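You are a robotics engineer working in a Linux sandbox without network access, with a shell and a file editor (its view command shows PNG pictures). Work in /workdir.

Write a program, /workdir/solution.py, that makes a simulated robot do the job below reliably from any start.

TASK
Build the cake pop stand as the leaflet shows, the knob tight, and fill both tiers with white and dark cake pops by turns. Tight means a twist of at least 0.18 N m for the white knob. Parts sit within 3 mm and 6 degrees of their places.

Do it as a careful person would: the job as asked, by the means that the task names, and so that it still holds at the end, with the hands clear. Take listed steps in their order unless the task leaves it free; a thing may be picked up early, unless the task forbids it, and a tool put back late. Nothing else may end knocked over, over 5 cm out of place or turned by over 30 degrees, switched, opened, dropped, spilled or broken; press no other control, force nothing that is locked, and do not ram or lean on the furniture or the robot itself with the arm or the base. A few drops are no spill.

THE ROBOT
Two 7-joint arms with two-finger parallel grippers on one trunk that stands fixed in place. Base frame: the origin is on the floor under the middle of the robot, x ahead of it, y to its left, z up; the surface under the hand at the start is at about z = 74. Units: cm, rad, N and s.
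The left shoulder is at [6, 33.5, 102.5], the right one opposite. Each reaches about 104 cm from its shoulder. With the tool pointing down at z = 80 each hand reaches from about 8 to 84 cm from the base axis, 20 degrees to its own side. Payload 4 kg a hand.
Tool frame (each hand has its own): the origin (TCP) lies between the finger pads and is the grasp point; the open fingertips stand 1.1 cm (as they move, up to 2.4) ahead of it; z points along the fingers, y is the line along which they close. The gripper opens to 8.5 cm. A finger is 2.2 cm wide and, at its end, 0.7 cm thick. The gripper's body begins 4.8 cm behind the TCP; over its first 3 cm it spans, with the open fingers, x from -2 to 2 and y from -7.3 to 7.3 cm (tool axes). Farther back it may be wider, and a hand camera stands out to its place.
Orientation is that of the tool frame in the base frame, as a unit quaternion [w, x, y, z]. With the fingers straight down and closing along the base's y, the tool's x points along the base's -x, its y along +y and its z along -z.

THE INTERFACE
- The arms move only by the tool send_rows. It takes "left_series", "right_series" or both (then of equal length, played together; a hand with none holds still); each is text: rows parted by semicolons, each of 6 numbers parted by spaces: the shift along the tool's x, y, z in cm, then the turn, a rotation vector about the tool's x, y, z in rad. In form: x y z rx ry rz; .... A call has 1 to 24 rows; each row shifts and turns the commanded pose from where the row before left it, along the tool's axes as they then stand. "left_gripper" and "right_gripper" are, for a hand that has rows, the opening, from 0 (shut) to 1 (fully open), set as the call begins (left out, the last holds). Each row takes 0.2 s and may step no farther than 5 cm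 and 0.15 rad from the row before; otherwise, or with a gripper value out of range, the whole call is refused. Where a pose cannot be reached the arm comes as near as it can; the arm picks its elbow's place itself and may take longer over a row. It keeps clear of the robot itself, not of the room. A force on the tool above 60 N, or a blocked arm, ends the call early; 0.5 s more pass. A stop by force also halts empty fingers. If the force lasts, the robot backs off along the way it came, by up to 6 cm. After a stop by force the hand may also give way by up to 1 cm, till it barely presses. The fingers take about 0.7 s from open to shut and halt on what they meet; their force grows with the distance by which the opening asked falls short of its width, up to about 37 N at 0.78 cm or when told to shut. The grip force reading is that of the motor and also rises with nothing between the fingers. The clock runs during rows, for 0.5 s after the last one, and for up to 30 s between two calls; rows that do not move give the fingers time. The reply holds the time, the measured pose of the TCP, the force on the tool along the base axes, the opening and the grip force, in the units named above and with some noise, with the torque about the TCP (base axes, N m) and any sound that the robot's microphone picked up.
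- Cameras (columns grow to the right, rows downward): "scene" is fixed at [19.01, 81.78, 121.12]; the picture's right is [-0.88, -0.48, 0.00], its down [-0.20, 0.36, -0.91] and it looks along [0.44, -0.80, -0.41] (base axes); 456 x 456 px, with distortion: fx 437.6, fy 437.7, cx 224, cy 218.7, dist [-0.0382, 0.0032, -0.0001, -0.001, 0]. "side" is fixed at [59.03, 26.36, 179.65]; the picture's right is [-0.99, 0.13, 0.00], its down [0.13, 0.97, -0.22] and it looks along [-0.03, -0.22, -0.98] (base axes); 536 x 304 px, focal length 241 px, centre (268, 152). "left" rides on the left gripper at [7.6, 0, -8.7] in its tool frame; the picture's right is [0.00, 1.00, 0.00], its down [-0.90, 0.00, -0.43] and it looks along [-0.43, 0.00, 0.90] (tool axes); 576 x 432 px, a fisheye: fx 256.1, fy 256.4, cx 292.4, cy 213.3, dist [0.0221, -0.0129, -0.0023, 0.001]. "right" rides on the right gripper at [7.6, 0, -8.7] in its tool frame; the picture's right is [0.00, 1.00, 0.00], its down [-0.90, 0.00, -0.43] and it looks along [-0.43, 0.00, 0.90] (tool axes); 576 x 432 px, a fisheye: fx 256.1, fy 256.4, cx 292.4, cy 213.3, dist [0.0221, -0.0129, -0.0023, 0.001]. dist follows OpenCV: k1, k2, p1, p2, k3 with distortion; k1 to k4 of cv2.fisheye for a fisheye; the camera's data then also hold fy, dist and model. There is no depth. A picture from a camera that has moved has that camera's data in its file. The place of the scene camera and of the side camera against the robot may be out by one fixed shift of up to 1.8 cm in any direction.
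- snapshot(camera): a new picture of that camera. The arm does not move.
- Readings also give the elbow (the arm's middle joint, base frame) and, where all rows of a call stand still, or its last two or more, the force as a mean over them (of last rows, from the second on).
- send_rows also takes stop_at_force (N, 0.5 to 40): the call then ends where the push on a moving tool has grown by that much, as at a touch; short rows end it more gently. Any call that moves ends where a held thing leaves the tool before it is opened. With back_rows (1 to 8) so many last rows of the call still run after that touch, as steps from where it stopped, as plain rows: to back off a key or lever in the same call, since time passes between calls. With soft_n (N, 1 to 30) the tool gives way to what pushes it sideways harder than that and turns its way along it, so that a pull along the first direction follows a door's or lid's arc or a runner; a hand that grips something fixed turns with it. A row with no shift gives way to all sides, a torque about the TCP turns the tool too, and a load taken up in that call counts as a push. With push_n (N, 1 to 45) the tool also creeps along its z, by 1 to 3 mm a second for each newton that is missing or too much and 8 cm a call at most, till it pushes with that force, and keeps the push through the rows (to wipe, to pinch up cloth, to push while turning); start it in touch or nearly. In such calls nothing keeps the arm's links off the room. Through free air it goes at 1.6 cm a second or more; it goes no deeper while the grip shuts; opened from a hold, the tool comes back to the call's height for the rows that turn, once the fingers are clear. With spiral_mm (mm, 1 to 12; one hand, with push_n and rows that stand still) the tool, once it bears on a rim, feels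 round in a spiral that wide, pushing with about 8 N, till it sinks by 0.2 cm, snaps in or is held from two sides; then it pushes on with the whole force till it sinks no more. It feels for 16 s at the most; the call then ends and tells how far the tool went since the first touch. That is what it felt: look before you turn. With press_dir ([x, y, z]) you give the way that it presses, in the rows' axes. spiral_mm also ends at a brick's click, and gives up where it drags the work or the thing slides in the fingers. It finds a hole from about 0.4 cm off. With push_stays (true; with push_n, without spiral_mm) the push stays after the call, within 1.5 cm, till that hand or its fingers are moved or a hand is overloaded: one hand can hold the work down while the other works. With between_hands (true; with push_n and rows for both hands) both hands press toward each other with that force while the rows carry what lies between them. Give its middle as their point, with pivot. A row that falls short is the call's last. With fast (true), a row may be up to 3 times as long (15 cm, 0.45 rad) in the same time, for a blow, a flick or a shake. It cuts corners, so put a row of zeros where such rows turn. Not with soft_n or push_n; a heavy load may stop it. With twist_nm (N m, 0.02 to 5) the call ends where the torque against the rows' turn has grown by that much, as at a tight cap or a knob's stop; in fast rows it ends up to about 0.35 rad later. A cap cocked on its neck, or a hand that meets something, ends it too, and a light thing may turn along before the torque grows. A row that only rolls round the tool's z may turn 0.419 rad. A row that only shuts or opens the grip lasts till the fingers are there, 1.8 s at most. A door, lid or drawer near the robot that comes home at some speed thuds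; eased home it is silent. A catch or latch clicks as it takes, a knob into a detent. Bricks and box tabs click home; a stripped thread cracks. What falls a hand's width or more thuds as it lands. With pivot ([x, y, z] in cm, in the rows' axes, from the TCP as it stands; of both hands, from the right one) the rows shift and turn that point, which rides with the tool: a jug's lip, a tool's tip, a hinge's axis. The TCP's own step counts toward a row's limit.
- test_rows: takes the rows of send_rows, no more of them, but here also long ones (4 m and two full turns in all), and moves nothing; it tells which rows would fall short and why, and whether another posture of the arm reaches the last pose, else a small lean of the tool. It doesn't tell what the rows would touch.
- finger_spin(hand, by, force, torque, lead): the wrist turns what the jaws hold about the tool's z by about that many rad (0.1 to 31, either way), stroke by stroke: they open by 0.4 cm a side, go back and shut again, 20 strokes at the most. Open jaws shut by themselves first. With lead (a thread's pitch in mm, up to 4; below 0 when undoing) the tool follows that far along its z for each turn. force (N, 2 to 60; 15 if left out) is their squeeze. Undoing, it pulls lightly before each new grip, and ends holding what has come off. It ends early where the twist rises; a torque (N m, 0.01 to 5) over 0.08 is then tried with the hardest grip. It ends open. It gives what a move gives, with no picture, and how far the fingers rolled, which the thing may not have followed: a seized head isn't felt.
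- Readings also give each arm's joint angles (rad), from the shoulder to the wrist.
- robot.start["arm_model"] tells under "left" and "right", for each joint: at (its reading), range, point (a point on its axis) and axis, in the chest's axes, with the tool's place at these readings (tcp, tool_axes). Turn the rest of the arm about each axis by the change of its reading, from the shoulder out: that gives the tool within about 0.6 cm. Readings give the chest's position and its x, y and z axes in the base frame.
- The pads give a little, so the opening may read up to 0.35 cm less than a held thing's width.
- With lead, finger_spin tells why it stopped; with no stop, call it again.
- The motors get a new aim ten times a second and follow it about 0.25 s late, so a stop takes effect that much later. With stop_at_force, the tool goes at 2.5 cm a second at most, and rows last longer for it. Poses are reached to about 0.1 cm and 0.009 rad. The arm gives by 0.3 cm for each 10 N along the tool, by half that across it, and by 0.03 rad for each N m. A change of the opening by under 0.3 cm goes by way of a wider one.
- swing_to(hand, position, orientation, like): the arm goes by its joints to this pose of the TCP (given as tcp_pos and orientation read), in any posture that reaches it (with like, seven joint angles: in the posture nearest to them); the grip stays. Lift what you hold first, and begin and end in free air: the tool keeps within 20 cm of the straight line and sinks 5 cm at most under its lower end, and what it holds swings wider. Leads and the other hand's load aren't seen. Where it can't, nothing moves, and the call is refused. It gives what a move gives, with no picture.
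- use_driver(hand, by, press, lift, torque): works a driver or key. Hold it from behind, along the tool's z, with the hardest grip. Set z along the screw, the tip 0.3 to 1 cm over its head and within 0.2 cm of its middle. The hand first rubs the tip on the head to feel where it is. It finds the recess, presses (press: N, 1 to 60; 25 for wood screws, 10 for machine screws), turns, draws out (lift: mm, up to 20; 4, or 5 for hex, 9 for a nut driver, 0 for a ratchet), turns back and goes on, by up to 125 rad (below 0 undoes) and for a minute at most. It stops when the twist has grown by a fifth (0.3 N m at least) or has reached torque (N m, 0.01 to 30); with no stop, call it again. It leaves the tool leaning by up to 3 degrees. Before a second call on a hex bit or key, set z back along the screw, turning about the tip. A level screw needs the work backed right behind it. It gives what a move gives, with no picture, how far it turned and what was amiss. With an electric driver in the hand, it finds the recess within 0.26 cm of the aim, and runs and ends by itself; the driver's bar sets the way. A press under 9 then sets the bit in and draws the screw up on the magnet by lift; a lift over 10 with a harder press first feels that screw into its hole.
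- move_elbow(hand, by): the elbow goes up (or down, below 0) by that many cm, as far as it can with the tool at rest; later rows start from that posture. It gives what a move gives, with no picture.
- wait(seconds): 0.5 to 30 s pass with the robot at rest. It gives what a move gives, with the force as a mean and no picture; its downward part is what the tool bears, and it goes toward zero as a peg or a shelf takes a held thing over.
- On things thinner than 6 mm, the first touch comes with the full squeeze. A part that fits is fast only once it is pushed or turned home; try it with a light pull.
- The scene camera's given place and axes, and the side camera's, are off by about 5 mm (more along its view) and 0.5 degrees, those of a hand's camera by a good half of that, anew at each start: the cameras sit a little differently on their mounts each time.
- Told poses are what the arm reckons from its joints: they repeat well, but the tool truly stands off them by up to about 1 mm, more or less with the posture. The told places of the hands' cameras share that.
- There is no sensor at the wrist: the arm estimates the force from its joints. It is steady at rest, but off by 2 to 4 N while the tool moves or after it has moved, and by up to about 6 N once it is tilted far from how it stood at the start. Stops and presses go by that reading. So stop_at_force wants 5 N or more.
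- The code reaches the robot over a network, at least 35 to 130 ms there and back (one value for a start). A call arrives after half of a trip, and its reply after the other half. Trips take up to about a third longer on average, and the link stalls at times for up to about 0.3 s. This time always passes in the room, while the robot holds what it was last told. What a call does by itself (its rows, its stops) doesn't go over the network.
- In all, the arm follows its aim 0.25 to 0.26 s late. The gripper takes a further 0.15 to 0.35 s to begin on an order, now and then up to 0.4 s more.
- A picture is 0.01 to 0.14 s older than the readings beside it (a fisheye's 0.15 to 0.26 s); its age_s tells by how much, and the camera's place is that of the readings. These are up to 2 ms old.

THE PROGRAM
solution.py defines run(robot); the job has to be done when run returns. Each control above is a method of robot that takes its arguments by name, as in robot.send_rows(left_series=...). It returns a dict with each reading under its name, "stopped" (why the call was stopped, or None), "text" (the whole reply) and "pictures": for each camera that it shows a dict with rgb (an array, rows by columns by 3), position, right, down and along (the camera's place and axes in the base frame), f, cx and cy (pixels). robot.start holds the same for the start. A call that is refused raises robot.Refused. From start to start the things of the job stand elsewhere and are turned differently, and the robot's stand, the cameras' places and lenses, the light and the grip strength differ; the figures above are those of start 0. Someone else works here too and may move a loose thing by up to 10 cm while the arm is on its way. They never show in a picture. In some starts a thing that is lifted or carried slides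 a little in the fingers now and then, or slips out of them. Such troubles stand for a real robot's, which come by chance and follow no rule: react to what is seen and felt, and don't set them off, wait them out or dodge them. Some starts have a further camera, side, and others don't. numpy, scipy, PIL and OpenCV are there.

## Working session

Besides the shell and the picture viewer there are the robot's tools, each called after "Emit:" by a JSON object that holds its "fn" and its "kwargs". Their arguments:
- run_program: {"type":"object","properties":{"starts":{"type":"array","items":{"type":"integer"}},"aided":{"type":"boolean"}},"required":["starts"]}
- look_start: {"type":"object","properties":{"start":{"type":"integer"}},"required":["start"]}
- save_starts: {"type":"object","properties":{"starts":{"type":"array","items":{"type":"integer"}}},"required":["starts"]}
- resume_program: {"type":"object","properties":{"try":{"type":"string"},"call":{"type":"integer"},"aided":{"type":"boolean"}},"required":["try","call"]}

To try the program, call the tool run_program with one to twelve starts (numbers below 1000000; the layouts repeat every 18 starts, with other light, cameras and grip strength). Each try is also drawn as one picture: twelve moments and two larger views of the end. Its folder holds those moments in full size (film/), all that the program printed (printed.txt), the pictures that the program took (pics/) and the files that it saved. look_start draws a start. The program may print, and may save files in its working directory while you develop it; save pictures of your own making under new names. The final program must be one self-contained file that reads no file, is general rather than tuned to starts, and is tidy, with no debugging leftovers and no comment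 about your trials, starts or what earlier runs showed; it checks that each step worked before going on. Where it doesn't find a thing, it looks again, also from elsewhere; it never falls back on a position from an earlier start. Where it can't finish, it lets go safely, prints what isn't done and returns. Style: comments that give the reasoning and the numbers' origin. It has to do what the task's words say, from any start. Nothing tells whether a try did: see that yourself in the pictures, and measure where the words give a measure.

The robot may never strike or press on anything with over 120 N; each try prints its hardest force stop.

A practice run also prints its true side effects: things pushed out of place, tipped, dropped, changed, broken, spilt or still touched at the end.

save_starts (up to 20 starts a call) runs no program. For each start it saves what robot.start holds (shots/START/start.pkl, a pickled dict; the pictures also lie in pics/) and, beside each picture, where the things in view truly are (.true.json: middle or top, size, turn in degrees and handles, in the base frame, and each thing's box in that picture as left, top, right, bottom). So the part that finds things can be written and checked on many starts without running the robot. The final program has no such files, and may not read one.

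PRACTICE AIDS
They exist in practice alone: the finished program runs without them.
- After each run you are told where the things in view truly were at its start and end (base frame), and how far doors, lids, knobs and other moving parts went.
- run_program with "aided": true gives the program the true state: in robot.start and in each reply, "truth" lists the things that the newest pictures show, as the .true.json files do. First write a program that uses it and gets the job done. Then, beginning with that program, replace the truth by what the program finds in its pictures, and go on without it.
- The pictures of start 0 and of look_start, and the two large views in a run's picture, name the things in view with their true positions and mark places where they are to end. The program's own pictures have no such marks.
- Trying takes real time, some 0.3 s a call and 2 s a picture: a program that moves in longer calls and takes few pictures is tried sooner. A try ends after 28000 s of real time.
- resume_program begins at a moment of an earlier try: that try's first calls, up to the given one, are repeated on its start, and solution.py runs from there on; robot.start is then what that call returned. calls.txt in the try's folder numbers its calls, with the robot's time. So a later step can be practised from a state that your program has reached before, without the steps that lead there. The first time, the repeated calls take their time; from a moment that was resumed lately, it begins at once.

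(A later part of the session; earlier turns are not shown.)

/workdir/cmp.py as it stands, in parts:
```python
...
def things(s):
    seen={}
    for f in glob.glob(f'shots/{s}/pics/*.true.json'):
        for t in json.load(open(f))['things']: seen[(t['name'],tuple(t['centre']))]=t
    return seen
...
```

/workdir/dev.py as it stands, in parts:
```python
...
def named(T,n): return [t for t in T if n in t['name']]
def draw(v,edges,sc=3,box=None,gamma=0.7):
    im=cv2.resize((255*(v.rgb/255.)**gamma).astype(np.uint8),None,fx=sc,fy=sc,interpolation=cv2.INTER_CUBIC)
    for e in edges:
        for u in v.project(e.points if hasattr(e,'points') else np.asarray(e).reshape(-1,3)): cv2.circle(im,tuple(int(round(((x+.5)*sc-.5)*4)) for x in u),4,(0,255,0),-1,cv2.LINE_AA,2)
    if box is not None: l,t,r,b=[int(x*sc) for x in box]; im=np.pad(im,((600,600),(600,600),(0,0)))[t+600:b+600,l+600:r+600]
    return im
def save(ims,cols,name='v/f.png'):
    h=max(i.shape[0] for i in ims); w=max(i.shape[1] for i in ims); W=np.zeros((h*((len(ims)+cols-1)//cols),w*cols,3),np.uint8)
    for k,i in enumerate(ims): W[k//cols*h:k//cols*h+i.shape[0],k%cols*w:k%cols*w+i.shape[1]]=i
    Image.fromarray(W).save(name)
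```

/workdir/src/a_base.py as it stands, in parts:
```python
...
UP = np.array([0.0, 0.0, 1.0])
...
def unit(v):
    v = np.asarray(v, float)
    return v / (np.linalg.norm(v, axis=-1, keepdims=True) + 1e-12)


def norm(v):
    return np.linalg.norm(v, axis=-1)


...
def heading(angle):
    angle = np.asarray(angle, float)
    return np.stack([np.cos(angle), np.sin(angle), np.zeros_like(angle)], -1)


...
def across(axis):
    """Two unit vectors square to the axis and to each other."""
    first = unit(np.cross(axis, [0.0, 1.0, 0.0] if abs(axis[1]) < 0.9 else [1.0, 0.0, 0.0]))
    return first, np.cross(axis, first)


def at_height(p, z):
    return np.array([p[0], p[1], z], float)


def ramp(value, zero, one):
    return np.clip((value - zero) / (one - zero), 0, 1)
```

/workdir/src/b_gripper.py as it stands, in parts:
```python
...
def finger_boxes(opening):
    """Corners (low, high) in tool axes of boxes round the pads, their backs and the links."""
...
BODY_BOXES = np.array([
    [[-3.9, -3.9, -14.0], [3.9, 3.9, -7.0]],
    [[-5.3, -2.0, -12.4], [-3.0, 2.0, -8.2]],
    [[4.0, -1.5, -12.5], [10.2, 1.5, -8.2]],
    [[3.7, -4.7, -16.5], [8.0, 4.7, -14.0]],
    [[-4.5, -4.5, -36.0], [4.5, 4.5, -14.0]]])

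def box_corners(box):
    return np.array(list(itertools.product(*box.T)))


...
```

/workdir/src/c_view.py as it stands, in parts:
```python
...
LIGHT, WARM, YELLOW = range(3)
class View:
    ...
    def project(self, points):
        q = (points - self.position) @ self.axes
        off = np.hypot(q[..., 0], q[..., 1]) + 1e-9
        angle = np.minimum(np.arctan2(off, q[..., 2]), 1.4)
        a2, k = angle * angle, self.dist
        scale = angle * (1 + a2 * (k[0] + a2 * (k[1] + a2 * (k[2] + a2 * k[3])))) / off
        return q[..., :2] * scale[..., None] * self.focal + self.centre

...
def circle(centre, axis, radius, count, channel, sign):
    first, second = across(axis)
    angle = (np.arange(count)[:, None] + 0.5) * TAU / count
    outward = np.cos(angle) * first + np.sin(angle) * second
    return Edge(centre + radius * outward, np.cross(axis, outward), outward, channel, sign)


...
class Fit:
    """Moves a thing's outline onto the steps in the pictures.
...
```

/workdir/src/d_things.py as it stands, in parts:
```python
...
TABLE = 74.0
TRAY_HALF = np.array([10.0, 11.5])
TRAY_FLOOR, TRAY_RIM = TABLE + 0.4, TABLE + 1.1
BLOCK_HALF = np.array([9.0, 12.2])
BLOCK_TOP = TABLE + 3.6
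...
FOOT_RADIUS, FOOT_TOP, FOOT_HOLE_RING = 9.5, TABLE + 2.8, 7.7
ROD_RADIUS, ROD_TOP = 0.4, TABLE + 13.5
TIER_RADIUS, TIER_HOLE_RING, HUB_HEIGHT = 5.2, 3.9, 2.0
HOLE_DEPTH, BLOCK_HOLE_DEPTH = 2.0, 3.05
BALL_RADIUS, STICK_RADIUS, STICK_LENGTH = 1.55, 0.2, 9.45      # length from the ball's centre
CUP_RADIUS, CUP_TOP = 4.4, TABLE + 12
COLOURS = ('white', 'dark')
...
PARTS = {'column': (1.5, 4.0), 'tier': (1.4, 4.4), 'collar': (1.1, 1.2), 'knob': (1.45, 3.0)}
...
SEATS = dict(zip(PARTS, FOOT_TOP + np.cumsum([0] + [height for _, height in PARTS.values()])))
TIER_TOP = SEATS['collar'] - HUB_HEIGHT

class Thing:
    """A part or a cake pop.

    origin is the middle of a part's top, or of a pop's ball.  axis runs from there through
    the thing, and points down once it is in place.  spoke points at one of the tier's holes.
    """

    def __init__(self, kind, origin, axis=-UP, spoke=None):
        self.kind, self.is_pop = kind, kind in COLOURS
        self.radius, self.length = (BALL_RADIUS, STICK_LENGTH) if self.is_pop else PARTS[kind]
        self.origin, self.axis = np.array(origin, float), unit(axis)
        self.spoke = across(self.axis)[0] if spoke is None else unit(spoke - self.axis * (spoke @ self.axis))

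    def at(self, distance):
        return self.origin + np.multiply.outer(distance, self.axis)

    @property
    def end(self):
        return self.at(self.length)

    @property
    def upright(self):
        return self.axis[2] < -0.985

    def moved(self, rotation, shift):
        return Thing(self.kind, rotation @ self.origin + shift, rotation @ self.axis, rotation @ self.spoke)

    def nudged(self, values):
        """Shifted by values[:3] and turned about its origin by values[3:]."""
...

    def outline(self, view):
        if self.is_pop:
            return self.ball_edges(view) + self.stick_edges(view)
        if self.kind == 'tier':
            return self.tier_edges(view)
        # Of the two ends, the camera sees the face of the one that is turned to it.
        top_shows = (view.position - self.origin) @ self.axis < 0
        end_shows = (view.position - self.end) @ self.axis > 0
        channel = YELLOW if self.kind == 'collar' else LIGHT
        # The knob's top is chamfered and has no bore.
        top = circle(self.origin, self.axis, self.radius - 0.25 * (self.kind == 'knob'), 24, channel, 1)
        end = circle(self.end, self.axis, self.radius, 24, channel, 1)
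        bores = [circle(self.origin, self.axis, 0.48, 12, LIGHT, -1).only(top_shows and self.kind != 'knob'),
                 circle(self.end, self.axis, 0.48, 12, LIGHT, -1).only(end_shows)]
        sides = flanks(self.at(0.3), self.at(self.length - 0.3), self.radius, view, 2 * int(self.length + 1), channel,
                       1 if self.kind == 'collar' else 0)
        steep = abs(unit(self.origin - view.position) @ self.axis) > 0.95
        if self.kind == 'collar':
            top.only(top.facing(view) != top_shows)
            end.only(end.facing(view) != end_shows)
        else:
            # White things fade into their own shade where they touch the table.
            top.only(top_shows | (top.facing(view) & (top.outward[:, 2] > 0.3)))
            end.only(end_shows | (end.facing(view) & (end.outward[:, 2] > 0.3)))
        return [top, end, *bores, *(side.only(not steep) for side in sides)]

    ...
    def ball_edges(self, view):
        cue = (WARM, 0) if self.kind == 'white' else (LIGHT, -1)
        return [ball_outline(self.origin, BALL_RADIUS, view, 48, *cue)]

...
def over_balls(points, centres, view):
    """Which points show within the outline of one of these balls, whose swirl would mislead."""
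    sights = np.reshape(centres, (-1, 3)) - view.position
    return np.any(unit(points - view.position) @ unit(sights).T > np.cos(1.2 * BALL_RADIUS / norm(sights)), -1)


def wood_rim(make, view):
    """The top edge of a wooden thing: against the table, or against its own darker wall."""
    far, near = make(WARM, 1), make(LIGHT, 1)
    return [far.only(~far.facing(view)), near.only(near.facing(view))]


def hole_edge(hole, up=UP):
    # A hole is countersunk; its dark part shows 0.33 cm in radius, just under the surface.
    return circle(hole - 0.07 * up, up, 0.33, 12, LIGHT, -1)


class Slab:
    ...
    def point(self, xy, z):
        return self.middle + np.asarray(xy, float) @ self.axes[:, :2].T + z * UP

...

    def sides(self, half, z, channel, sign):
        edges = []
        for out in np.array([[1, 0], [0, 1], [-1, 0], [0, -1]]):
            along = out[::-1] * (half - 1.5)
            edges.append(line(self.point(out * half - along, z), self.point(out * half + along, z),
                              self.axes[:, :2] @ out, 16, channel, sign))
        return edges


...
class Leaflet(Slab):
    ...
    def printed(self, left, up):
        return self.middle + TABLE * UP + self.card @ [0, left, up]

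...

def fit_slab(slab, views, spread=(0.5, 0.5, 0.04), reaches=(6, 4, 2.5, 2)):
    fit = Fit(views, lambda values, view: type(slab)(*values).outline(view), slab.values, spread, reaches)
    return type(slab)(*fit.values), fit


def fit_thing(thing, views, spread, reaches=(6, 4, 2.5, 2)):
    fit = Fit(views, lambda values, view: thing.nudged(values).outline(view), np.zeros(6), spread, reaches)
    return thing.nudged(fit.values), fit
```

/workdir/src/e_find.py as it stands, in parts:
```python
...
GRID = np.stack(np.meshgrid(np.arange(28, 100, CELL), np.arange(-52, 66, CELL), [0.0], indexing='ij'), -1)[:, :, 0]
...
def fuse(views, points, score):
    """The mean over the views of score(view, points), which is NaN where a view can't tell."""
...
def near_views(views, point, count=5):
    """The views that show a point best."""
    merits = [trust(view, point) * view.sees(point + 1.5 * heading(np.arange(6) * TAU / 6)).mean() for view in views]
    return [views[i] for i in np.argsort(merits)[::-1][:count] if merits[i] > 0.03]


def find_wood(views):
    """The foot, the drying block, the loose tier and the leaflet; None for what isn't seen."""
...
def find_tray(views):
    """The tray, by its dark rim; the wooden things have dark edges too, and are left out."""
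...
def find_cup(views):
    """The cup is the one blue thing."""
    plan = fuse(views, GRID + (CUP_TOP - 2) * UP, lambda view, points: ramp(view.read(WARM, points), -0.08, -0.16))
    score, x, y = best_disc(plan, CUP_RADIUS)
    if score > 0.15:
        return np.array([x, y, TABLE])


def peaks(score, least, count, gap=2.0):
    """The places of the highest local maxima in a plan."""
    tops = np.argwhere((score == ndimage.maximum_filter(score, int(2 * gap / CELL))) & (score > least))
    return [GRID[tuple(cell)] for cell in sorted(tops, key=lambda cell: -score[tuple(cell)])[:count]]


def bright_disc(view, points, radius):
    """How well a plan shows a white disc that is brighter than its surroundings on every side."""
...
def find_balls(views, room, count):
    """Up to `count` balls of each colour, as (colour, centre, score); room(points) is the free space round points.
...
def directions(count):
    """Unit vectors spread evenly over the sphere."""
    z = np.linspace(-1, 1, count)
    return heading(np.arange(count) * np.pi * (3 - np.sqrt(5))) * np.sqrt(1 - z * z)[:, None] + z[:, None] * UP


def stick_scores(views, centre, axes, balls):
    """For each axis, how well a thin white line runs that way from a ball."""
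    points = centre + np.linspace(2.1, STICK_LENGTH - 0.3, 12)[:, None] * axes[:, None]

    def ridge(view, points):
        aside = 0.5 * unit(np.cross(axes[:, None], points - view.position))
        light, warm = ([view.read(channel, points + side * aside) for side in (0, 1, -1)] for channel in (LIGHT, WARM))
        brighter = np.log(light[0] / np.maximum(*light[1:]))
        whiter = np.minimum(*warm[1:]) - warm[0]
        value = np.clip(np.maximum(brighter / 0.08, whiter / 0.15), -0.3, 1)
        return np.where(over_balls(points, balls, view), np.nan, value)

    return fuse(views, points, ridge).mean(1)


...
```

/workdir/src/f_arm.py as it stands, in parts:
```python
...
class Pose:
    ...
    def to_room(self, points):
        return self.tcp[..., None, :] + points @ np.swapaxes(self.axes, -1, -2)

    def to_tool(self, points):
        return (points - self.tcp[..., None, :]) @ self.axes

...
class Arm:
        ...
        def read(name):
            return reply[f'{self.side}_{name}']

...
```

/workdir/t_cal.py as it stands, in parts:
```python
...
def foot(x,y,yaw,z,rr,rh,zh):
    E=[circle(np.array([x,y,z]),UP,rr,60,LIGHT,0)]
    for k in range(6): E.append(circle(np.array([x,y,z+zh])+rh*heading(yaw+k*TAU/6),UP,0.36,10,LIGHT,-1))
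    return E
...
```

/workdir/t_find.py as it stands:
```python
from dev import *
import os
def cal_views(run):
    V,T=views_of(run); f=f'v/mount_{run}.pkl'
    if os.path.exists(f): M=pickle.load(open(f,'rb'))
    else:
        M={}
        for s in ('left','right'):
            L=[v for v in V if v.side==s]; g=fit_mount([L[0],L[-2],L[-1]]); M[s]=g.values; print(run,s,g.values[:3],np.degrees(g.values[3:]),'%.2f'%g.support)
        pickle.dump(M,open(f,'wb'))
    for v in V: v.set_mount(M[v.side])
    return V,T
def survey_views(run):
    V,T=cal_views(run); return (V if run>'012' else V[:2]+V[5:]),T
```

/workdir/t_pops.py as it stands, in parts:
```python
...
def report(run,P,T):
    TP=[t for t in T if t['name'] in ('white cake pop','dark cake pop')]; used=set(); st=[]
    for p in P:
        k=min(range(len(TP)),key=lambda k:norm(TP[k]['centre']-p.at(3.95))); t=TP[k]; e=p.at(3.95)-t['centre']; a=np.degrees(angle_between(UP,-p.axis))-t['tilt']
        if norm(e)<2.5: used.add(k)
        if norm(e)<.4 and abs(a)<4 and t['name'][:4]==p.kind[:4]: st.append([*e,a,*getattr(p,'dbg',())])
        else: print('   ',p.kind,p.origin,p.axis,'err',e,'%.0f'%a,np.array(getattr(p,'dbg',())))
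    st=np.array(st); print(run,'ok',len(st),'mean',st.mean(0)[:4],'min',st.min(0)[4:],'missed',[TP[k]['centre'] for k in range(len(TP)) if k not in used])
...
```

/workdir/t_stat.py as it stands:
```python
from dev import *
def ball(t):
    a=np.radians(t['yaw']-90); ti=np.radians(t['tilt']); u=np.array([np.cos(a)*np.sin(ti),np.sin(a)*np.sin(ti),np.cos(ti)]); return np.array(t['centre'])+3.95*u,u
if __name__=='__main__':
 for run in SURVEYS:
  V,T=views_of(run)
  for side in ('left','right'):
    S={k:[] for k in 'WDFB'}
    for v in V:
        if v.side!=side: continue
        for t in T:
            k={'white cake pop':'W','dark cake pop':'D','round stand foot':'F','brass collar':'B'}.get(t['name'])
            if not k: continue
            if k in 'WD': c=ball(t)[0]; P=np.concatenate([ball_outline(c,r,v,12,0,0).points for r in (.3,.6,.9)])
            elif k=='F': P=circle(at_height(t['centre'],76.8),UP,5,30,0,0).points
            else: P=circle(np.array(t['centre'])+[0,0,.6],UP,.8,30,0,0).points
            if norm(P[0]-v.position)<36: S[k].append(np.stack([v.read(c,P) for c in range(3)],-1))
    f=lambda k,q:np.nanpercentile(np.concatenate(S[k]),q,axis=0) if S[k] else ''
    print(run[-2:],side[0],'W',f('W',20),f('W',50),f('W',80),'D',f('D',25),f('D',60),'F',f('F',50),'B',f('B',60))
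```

View /workdir/v/f.png

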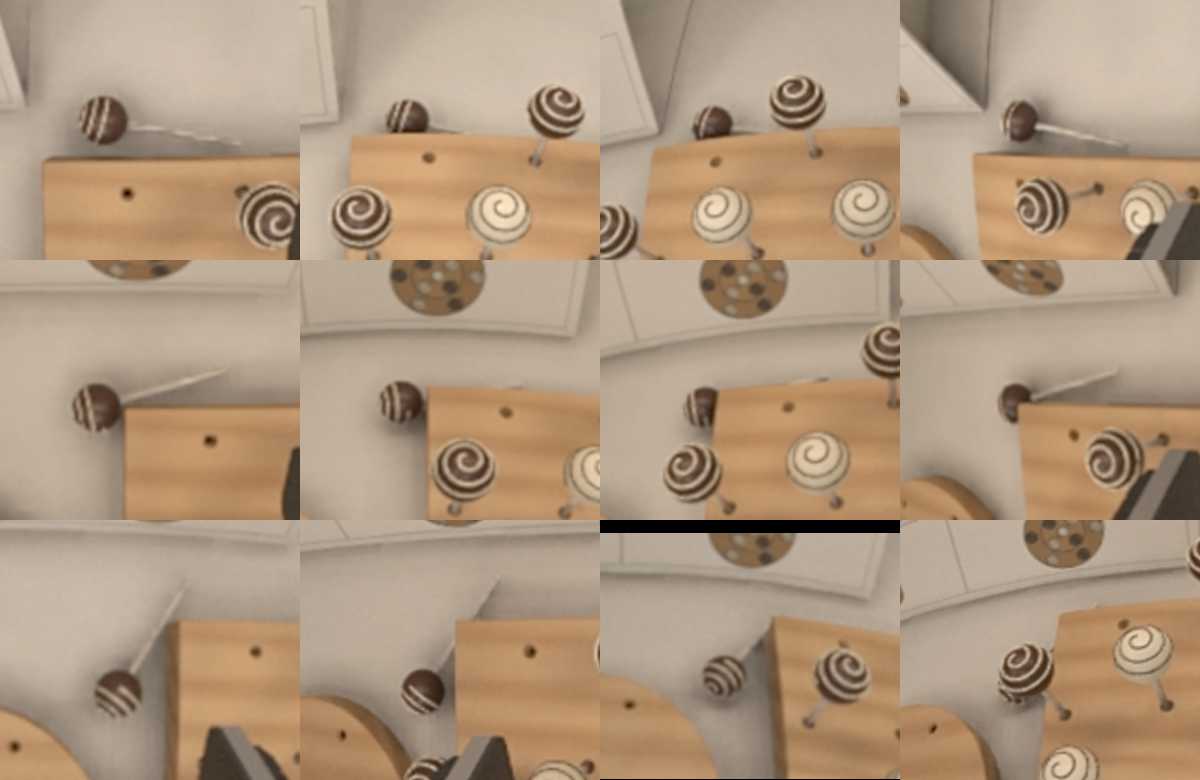

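```bash
cd /workdir; git init -q 2>/dev/null; printf 'runs\nshots\nv\npics\nstart0\n__pycache__\n' > .gitignore; git add -A >/dev/null 2>&1; git commit -qm wip 2>/dev/null
mv src/e_find.py src/g_find.py; mv src/f_arm.py src/h_arm.py
python3 - <<'E'
s=open('src/d_things.py').read()
s=s.replace('''class Thing:
    """A part or a cake pop.
''','''def beyond(*overs):
    """The distance from a solid, given how far a point lies beyond faces that are square to each other."""
    return np.sqrt(sum(np.maximum(over, 0) ** 2 for over in overs)) + np.minimum(np.maximum.reduce(overs), 0)


def cylinder_gap(points, origin, axis, radius, length):
    offset = points - origin
    along = offset @ axis
    aside = np.sqrt(np.maximum(np.einsum('...i,...i', offset, offset) - along ** 2, 0))
    return beyond(aside - radius, abs(along - length / 2) - length / 2)


def beads(points, radius=0.0):
    """Spheres as rows of x, y, z and radius."""
    points = np.reshape(points, (-1, 3))
    return np.column_stack([points, np.full(len(points), radius)])


def rim(centre, axis, radius):
    return beads(circle(centre, axis, radius, int(7 * radius) + 4, None, 0).points)


class Thing:
    """A part or a cake pop.
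''')
s=s.replace('''    origin is the middle of a part's top, or of a pop's ball.  axis runs from there through
    the thing, and points down once it is in place.  spoke points at one of the tier's holes.
    """
''','''    origin is the middle of a part's top, or of a pop's ball.  axis runs from there through
    the thing, and points down once it is in place.  spoke points at one of the tier's holes.

    Like every obstacle it has gap(points), the distance to its faces, and beads(), spheres
    along its edges.  Two solids can only meet with an edge or corner of one of them.
    """
''')
s=s.replace('''        self.spoke = across(self.axis)[0] if spoke is None else unit(spoke - self.axis * (spoke @ self.axis))
''','''        if spoke is None:
            spoke = heading(0.0) if abs(self.axis[2]) > 0.985 else UP
        self.spoke = unit(spoke - self.axis * (spoke @ self.axis))
''')
s=s.replace('''    def moved(self, rotation, shift):''','''    @property
    def frame(self):
        return np.column_stack([self.spoke, np.cross(self.axis, self.spoke), self.axis])

    def moved(self, rotation, shift):''')
s=s.replace('''    def outline(self, view):
        if self.is_pop:''','''    def cylinders(self):
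        """Each as its distance from the origin, its radius and its length."""
        if self.is_pop:
            return [(0, STICK_RADIUS, STICK_LENGTH)]
        disc = [(HUB_HEIGHT, TIER_RADIUS, self.length - HUB_HEIGHT)] * (self.kind == 'tier')
        return [(0, self.radius, self.length)] + disc

    def gap(self, points):
        gaps = [cylinder_gap(points, self.at(start), self.axis, *size) for start, *size in self.cylinders()]
        return np.minimum.reduce(gaps + [norm(points - self.origin) - BALL_RADIUS] * self.is_pop)

    def beads(self):
        if self.is_pop:
            stick = beads(self.at(np.linspace(1.8, STICK_LENGTH - STICK_RADIUS, 9)), STICK_RADIUS)
            return np.vstack([beads(self.origin, BALL_RADIUS), stick])
        return np.vstack([rim(self.at(start + share * length), self.axis, radius)
                          for start, radius, length in self.cylinders() for share in (0, 0.5, 1)])

    def outline(self, view):
        if self.is_pop:''')
s=s.replace('''    def sides(self, half, z, channel, sign):''','''    def box_gap(self, points, half, top):
        x, y = np.moveaxis(abs(self.local(points)) - half, -1, 0)
        return beyond(x, y, points[..., 2] - top)

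    def border(self, half, z):
        corners = self.point(half * np.array([[1, 1], [1, -1], [-1, -1], [-1, 1], [1, 1]]), z)
        return beads([np.linspace(a, b, 20, endpoint=False) for a, b in zip(corners, corners[1:])])

    def sides(self, half, z, channel, sign):''')
s=s.replace('''    def outline(self, view):
        rim = wood_rim(lambda *cue: circle(self.point([0, 0], FOOT_TOP), UP, FOOT_RADIUS, 48, *cue), view)
        return rim + [hole_edge(hole) for hole in self.holes()]
''','''    def centre(self, z):
        return at_height(self.middle, z)

    def gap(self, points):
        return cylinder_gap(points, self.centre(FOOT_TOP), -UP, FOOT_RADIUS, 20)

    def beads(self):
        return rim(self.centre(FOOT_TOP), UP, FOOT_RADIUS)

    def outline(self, view):
        edges = wood_rim(lambda *cue: circle(self.centre(FOOT_TOP), UP, FOOT_RADIUS, 48, *cue), view)
        return edges + [hole_edge(hole) for hole in self.holes()]


class Rod(Foot):
    def gap(self, points):
        return cylinder_gap(points, self.centre(ROD_TOP), -UP, ROD_RADIUS, 20)

    def beads(self):
        return beads([self.centre(z) for z in np.linspace(FOOT_TOP, ROD_TOP - 0.25, 14)], ROD_RADIUS)
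''')
s=s.replace('''    def outline(self, view):
        rim = [edge for i in range(4) for edge in wood_rim(lambda *cue: self.sides(BLOCK_HALF, BLOCK_TOP, *cue)[i], view)]
        return rim + [hole_edge(hole) for hole in self.holes()]


class Tray(Slab):
''','''    def gap(self, points):
        return self.box_gap(points, BLOCK_HALF, BLOCK_TOP)

    def beads(self):
        return self.border(BLOCK_HALF, BLOCK_TOP)

    def outline(self, view):
        edges = [edge for i in range(4)
                 for edge in wood_rim(lambda *cue: self.sides(BLOCK_HALF, BLOCK_TOP, *cue)[i], view)]
        return edges + [hole_edge(hole) for hole in self.holes()]


class Tray(Slab):
    def gap(self, points):
        hollow = np.minimum(-self.box_gap(points, TRAY_HALF - 0.5, 1000), points[..., 2] - TRAY_FLOOR)
        return np.maximum(self.box_gap(points, TRAY_HALF, TRAY_RIM), hollow)

    def beads(self):
        return np.vstack([self.border(TRAY_HALF - inset, TRAY_RIM) for inset in (0, 0.5)])

''')
s=s.replace('''    def outline(self, view):
        # The view from above is''','''    def gap(self, points):
        """The card counts as solid from its face back, and as 0.5 cm larger than it is."""
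        into, left, up = np.moveaxis((points - self.printed(0, 0)) @ self.card, -1, 0)
        return beyond(-into, abs(left) - self.HALF_WIDTH, up - self.HEIGHT) - 0.5

    def beads(self):
        return beads([self.printed(side * self.HALF_WIDTH, up) for side in (1, -1) for up in range(31)], 0.5)

    def outline(self, view):
        # The view from above is''')
s=s.replace('''def fit_slab(slab''','''class Cup(Slab):
    """Its place is known only roughly, so it counts as 2 cm wider than it is."""

    def gap(self, points):
        return cylinder_gap(points, at_height(self.middle, CUP_TOP), -UP, CUP_RADIUS + 2, 20)

    def beads(self):
        return rim(at_height(self.middle, CUP_TOP), UP, CUP_RADIUS + 2)


class Bench:
    """The table, the wall behind it, and the next table to the right with other people's things."""

    def gap(self, points):
        return np.minimum.reduce([points[..., 2] - TABLE, 98 - points[..., 0], points[..., 1] + 60])

    def beads(self):
        return beads([])


def fit_slab(slab''')
open('src/d_things.py','w').write(s)
E
cat > src/e_world.py <<'E'


# ------------------------------------------------------------------ what is known of the room

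class Hole:
    """A hole for a stick; colour is what the leaflet wants in it, or None in the drying block."""

    def __init__(self, owner, index, mouth, depth, colour):
        self.owner, self.index, self.mouth, self.depth, self.colour = owner, index, mouth, depth, colour
        self.ball = mouth + (STICK_LENGTH - depth) * UP

    def holds(self, pop):
        # A stick has some play in its hole, and may not have gone all the way in.
        return pop.is_pop and norm(pop.origin - self.ball - 0.3 * UP) < 1.3


class World:
    def __init__(self):
        self.foot = self.block = self.tray = self.leaflet = self.cup = None
        self.things = []        # the pops, and the parts that are not on the rod
        self.built = []         # the kinds of the parts on the rod
        self.tier_turn = np.pi / 4      # from the foot's x axis to a hole of the tier, as the leaflet shows

    def seat(self, kind):
        """A part as it sits in the finished stand."""
        return Thing(kind, self.foot.centre(SEATS[kind] + PARTS[kind][1]), -UP, heading(self.foot.yaw + self.tier_turn))

    def holes(self):
        """In the leaflet's view from above, the foot's left hole and the tier's far left one are dark."""
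        owners = [('block', self.block.holes(), BLOCK_HOLE_DEPTH)] if self.block else []
        if 'tier' in self.built:
            owners.append(('tier', self.seat('tier').holes(), HOLE_DEPTH))
        owners.append(('foot', self.foot.holes(), HOLE_DEPTH))
        return [Hole(owner, i, mouth, depth, None if owner == 'block' else COLOURS[(i + 1) % 2])
                for owner, mouths, depth in owners for i, mouth in enumerate(mouths)]

    def pop_in(self, hole):
        return next(filter(hole.holds, self.things), None)

    def hole_of(self, thing):
        return next((hole for hole in self.holes() if hole.holds(thing)), None)

    def fixtures(self):
        found = [Bench()] + [slab for slab in (self.foot, self.block, self.tray, self.leaflet, self.cup) if slab]
        return found + [self.seat(kind) for kind in self.built]

    def obstacles(self, *without):
        rod = [Rod(*self.foot.values)] if self.foot else []
        return self.fixtures() + rod + [thing for thing in self.things if thing not in without]

    def room(self, points):
        """The free space round points, leaving the loose things out."""
        return np.minimum.reduce([fixture.gap(points) for fixture in self.fixtures()])

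    def floor(self, point):
        """The height of the flat surface under a point."""
        heights = np.array([TIER_TOP, BLOCK_TOP, FOOT_TOP, TRAY_FLOOR, TABLE])
        heights = heights[heights < max(point[2], TABLE + 0.1)]
        return heights[np.argmax(self.room(at_height(point, 0) + (heights[:, None] - 0.05) * UP) < 0)]

    def hides(self, view, points):
        """Which points the foot, the block or the tier hide: the line of sight comes out through their top."""
        tops = [(self.foot, FOOT_TOP), (self.block, BLOCK_TOP), ('tier' in self.built and self.seat('tier'), TIER_TOP)]
        sight, hidden = view.position - points, False
        for solid, top in tops:
            if solid:
                rise = top - 0.1 - points[..., 2:]
                hidden = hidden | ((rise[..., 0] > 0) & (solid.gap(points + sight * rise / sight[..., 2:]) < 0.3))
        return hidden


def gripper_gaps(poses, boxes, obstacles, held=None):
    """How near the gripper, with what it holds, comes to each obstacle: one column for each."""
    corners = np.vstack([beads(box_corners(box)) for box in boxes])
    spheres = np.vstack([corners, held.beads()]) if held else corners
    centres = poses.to_room(spheres[:, :3])
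    low, high = boxes[:, 0].min(0) - 4, boxes[:, 1].max(0) + 4
    columns = []
    for obstacle in obstacles:
        edges = obstacle.beads()
        # A pop is all beads, so the gripper's corners tell nothing new about it.
        first = len(corners) * getattr(obstacle, 'is_pop', False)
        faces = (obstacle.gap(centres[:, first:]) - spheres[first:, 3]).min(1, initial=9.0)
        local = poses.to_tool(edges[:, :3])
        near = np.all((local > low) & (local < high), -1)
        points = local[near]
        overs = [np.maximum(boxes[:, 0, i] - points[:, i, None], points[:, i, None] - boxes[:, 1, i]) for i in range(3)]
        gaps = np.full(near.shape, 9.0)
        gaps[near] = beyond(*overs).min(1)
        columns.append(np.minimum(faces, (gaps - edges[:, 3]).min(1, initial=9.0)))
    return np.column_stack(columns)
E
python3 - <<'E'
s=open('src/b_gripper.py').read()
s=s.replace('''def box_corners(box):''','''def gripper_boxes(opening):
    """The fingers, and the body with 0.5 cm to spare for its cables and screws."""
    return np.concatenate([finger_boxes(opening), BODY_BOXES + [[-0.5], [0.5]]])


def box_corners(box):''')
open('src/b_gripper.py','w').write(s)

s=open('src/g_find.py').read()
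s=s.replace("        return np.array([x, y, TABLE])\n","        return Cup(x, y, 0.0)\n")
s=s[:s.index('def stick_scores')]+'''def stick_scores(views, world, centre, axes, balls):
    """For each axis, how well a thin white line runs that way from a ball."""
    points = centre + np.linspace(2.1, STICK_LENGTH - 0.3, 12)[:, None] * axes[:, None]

    def ridge(view, points):
        aside = 0.5 * unit(np.cross(axes[:, None], points - view.position))
        light, warm = ([view.read(channel, points + side * aside) for side in (0, 1, -1)] for channel in (LIGHT, WARM))
        brighter = np.log(light[0] / np.maximum(*light[1:]))
        whiter = np.minimum(*warm[1:]) - warm[0]
        value = np.clip(np.maximum(brighter / 0.08, whiter / 0.15), -0.3, 1)
        return np.where(over_balls(points, balls, view) | world.hides(view, points), np.nan, value)

    return fuse(views, points, ridge).mean(1)


def find_stick(views, world, centre, balls):
    """The axis of the stick on a loose ball, and its score."""
    axes = directions(12000)
    gaps = world.room(centre + np.linspace(2, STICK_LENGTH, 9)[:, None] * axes[:, None]).min(1)
    # A loose stick goes through nothing, and rests on something.  It points up only where
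    # it leans on the foot or the block, and then by 45 degrees at most.
    possible = (gaps > -0.2) & (axes[:, 2] < 0.7)
    axes, afloat = axes[possible], ramp(gaps[possible], 0.4, 2.0)
    scores = stick_scores(views, world, centre, axes, balls) * (1 - 0.4 * afloat)
    return axes[scores.argmax()], scores.max()


def fit_ball(colour, centre, views, spread=(0.4, 0.4, 0.4), reaches=(6, 4, 2.5, 2)):
    return Fit(views, lambda origin, view: Thing(colour, origin).ball_edges(view), centre, spread, reaches)


def find_pops(views, world):
    """The cake pops, five of each colour at most, and those of them whose sticks don't show well."""
    balls = []
    for colour, centre, score in find_balls(views, world.room, 7):
        fit = fit_ball(colour, centre, near_views(views, centre))
        # Patches of print or shade can pass for a ball's colour, but have no round outline.
        if fit.support > 0.4:
            balls.append((score * fit.support, Thing(colour, fit.values)))
    balls = [ball for _, ball in sorted(balls, key=lambda pair: -pair[0])]
    balls = [ball for colour in COLOURS for ball in [ball for ball in balls if ball.kind == colour][:5]]
    pops, doubtful = [], []
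    for ball in balls:
        hole, near = world.hole_of(ball), near_views(views, ball.origin)
        if hole:
            pops.append(Thing(ball.kind, ball.origin, hole.mouth - hole.depth * UP - ball.origin))
            continue
        # Shade under a ball makes it seem up to 0.4 cm higher than it lies.
        lying = at_height(ball.origin, world.floor(ball.origin) + BALL_RADIUS)
        if norm(lying - ball.origin) < 0.55:
            ball.origin = fit_ball(ball.kind, lying, near, (0.3, 0.3, 1e-3), (3, 2)).values
        axis, score = find_stick(near, world, ball.origin, [other.origin for other in balls])
        pops.append(Thing(ball.kind, ball.origin, axis))
        doubtful += pops[-1:] * int(score < 0.45)
        pops[-1].dbg = (score,)
    return pops, doubtful


def resting_poses(kind, place, world):
    """How a small part may rest at a place."""
    length = PARTS[kind][1]
    return [Thing(kind, at_height(place, world.floor(at_height(place, BLOCK_TOP + 1)) + length))]


def find_part(kind, views, world):
    """The column, the collar or the knob; None if it isn't seen."""
    radius, length = PARTS[kind]

    def likeness(view, points):
        if kind == 'collar':
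            return ndimage.gaussian_filter(ramp(view.read(YELLOW, points), 0.2, 0.45), 3, truncate=2)
        return bright_disc(view, points, radius - 0.2 * (kind == 'knob'))

    found = []
    for place in peaks(fuse(views, GRID + (TABLE + 0.2 + length) * UP, likeness), 0.2, 4):
        near = near_views(views, at_height(place, TABLE + length))
        for guess in resting_poses(kind, place, world):
            thing, fit = fit_thing(guess, near, [0.4, 0.4] + [1e-3] * 4)
            found.append((fit.support, thing))
    found.sort(key=lambda pair: -pair[0])
    return found
'''
open('src/g_find.py','w').write(s)
E
cat > t_all.py <<'E'
from t_pops import *
for run in SURVEYS[int(sys.argv[1])::2]:
    V,T=survey_views(run); W=World(); W.foot,W.block,tier,W.leaflet=find_wood(V); W.tray=find_tray(V); W.cup=find_cup(V)
    W.things=[tier]; o=run[-2:]
    for k in ('column','collar','knob'):
        F=find_part(k,V,W); t=named(T,k)[0]; W.things.append(F[0][1])
        o+=' | %s %s %s'%(k,F[0][1].at(F[0][1].length/2)-t['centre'],np.array([f[0] for f in F[:3]]))
    print(o)
    P,D=find_pops(V,W); W.things+=P
    report(run,P,T)
    pickle.dump([[s and s.values for s in (W.foot,W.block,W.tray,W.leaflet,W.cup)],[(t.kind,t.origin,t.axis,t.spoke) for t in W.things]],open('v/world%d.pkl'%(int(run[9:])%18),'wb'))
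E
export OMP_NUM_THREADS=1 OPENBLAS_NUM_THREADS=1; (python3 t_all.py 0 > v/o0 2>&1 & python3 t_all.py 1 > v/o1 2>&1; wait); cat v/o0 v/o1 | sed 's/  */ /g' | cut -c1-200
```

```text
t0 | column [-0.18 0.04 -0. ] [0.97 0.35 0.19] | collar [-0.14 -0.05 -0. ] [0.8] | knob [-0.29 -0. -0. ] [0.81 0.49 0.28]
Traceback (most recent call last):
 File "/workdir/t_all.py", line 10, in <module>
 report(run,P,T)
 ~~~~~~^^^^^^^^^
 File "/workdir/t_pops.py", line 18, in report
 st=np.array(st); print(run,'ok',len(st),'mean',st.mean(0)[:4],'min',st.min(0)[4:],'missed',[TP[k]['centre'] for k in range(len(TP)) if k not in used])
ValueError: setting an array element with a sequence. The requested array has an inhomogeneous shape after 1 dimensions. The detected shape was (10,) + inhomogeneous part.
37 | column [-0.04 -0. -0. ] [0.91 0.33 0.3 ] | collar [-0.1 0.09 0. ] [0.92] | knob [-0.25 -0.01 -0. ] [0.77 0.37 0.29]
Traceback (most recent call last):
 File "/workdir/t_all.py", line 10, in <module>
 report(run,P,T)
 ~~~~~~^^^^^^^^^
 File "/workdir/t_pops.py", line 18, in report
 st=np.array(st); print(run,'ok',len(st),'mean',st.mean(0)[:4],'min',st.min(0)[4:],'missed',[TP[k]['centre'] for k in range(len(TP)) if k not in used])
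ValueError: setting an array element with a sequence. The requested array has an inhomogeneous shape after 1 dimensions. The detected shape was (10,) + inhomogeneous part.
```

```bash
cd /workdir; sed -i "s/st.append(\[\*e,a,\*getattr(p,'dbg',())\])/st.append([*e,a,*getattr(p,'dbg',(1,))])/" t_pops.py
export OMP_NUM_THREADS=1 OPENBLAS_NUM_THREADS=1; (python3 t_all.py 0 > v/o0 2>&1 & python3 t_all.py 1 > v/o1 2>&1; wait); cat v/o0 v/o1 | sed 's/  */ /g; s/0\.\([0-9]\)/.\1/g; s/01._start//; s/missed \[\]//' | cut -c1-200
cat > t_show.py <<'E'
from t_pops import *
ims=[]
for run in ('012_start50','012_start51'):
  V,T=survey_views(run)
  for k in ('knob','column'):
    c=np.array(named(T,k)[0]['centre']); th=Thing(k,c+UP*PARTS[k][1]/2)
    for v in near_views(V,c,3):
        u=v.project(c); ims.append(draw(v,[e.points[e.shown] for e in th.outline(v)],4,(u[0]-28,u[1]-28,u[0]+28,u[1]+28)))
save(ims,6)
E
python3 t_show.py
```

```text
t0 | column [-.18 .04 -0. ] [.97 .35 .19] | collar [-.14 -.05 -0. ] [.8] | knob [-.29 -0. -0. ] [.81 .49 .28]
0 ok 10 mean [-.07 .08 -0. .39] min [.72] 
38 | column [-.09 0. -0. ] [.89 .31 .27] | collar [.06 .07 0. ] [.72] | knob [-.18 -.03 -0. ] [.75 .32 .27]
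 dark [ 84.3 -16.54 75.55] [-.7 .71 -.05] err [.14 .07 .37] 5 [.4]
38 ok 9 mean [.06 .07 .03 .31] min [.73] 
58 | column [-.01 -.04 -0. ] [.95 .31 .22] | collar [.1 .06 0. ] [.78] | knob [-.02 -.05 -0. ] [.88 .31 .26]
 white [42.62 -.01 75.55] [ .99 .16 -.05] err [.31 .13 .36] 5 [.47]
58 ok 9 mean [.14 .16 .15 .67] min [.75] 
60 | column [-.07 .03 0. ] [.94 .23 .19] | collar [-.03 .02 0. ] [.81] | knob [-.14 .1 -0. ] [.85 .43 .28]
60 ok 10 mean [-.04 .01 .04 .46] min [.41] 
44 | column [-.11 .05 -0. ] [.93 .25 .21] | collar [-.06 .09 0. ] [.87] | knob [-.29 .01 -0. ] [.75 .45 .22]
44 ok 10 mean [-.01 .07 .04 .34] min [.65] 
46 | column [-.03 -0. -0. ] [.92 .26 .26] | collar [.01 .1 0. ] [.55] | knob [-.09 -.07 -0. ] [.88 .47 .24]
46 ok 10 mean [.01 .02 .02 .69] min [.52] 
48 | column [.04 .13 0. ] [.98 .32 .16] | collar [.09 .18 0. ] [.89] | knob [-.01 .03 -0. ] [.77 .42 .23]
48 ok 10 mean [-.04 -.06 .02 .53] min [.43] 
50 | column [.09 .03 0. ] [.96 .34 .28] | collar [ .16 -0. -0. ] [.83] | knob [ .1 .01 -0. ] [.87 .43 .22]
50 ok 10 mean [.12 .07 .1 .04] min [.28] 
52 | column [ .01 -.07 -0. ] [.91 .28 .27] | collar [-.11 -.11 -0. ] [.62] | knob [-.09 -.05 -0. ] [.82 .42 .33]
 dark [69.36 -3.33 75.55] [ .52 -.85 -.06] err [.12 .01 .33] 5 [.39]
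52 ok 9 mean [-.04 .06 .05 .69] min [.31] 
37 | column [-.04 -0. -0. ] [.91 .33 .3 ] | collar [-.1 .09 0. ] [.92] | knob [-.25 -.01 -0. ] [.77 .37 .29]
37 ok 10 mean [-.01 .03 .06 .87] min [.6] 
39 | column [ .11 .01 -0. ] [.77 .32 .25] | collar [.14 .09 0. ] [.84] | knob [ .05 .01 -0. ] [.76 .46 .35]
39 ok 10 mean [-.14 .03 .05 .49] min [.69] 
41 | column [ .02 -.05 -0. ] [.92 .3 .21] | collar [.07 .03 0. ] [.7] | knob [-.05 -.05 -0. ] [.65 .41 .27]
 white [ 56.64 -12.17 79.15] [-.96 .07 -.29] err [-.24 .11 .32] 3 [.85]
41 ok 9 mean [-.1 .13 .01 .5 ] min [.58] 
43 | column [ 0. -0. -0.] [.91 .27 .23] | collar [.14 0. 0. ] [.65] | knob [-.02 -0. -0. ] [.84 .48 .32]
 dark [83.73 2.88 75.55] [-.75 -.66 -.06] err [-.04 .08 .31] 4 [.48]
43 ok 9 mean [ .06 .08 .05 -.05] min [.72] 
45 | column [-.06 -.03 -0. ] [.87 .35 .27] | collar [ .07 -.01 -0. ] [.75] | knob [-.03 -.04 -0. ] [.78 .41 .31]
45 ok 10 mean [-.07 .1 .05 .65] min [.55] 
47 | column [-.21 .06 -0. ] [.93 .28 .22] | collar [-.16 .06 0. ] [.91] | knob [-.39 -.07 -0. ] [.71 .29 .26]
47 ok 10 mean [-0. .02 -.03 .5 ] min [.57] 
49 | column [-.11 -.14 -0. ] [.84 .3 .27] | collar [-.13 .04 0. ] [.82] | knob [-.44 -.04 -0. ] [.61 .48 .21]
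49 ok 10 mean [-.06 .05 -.04 .86] min [.55] 
51 | column [ .02 .03 -0. ] [.97 .25 .21] | collar [-.1 .05 0. ] [.69] | knob [-.04 .01 -0. ] [.89 .39 .25]
 dark [ 71.28 -1.49 75.55] [ .28 -.96 -.06] err [ .08 -.07 .3 ] 4 [.56]
51 ok 9 mean [.04 .03 .09 .28] min [.81] 
53 | column [.12 .02 0. ] [.91 .34 .25] | collar [.18 .14 0. ] [.79] | knob [ .04 -.01 -0. ] [.91 .45 .27]
 white [ 81.53 -2.54 75.55] [-.02 1. -.06] err [.03 .11 .32] 5 [.54]
 dark [71.83 6.23 75.55] [ .83 -.55 -.06] err [.21 .05 .31] 5 [.15]
53 ok 8 mean [.08 .02 .1 .44] min [.83] 
```

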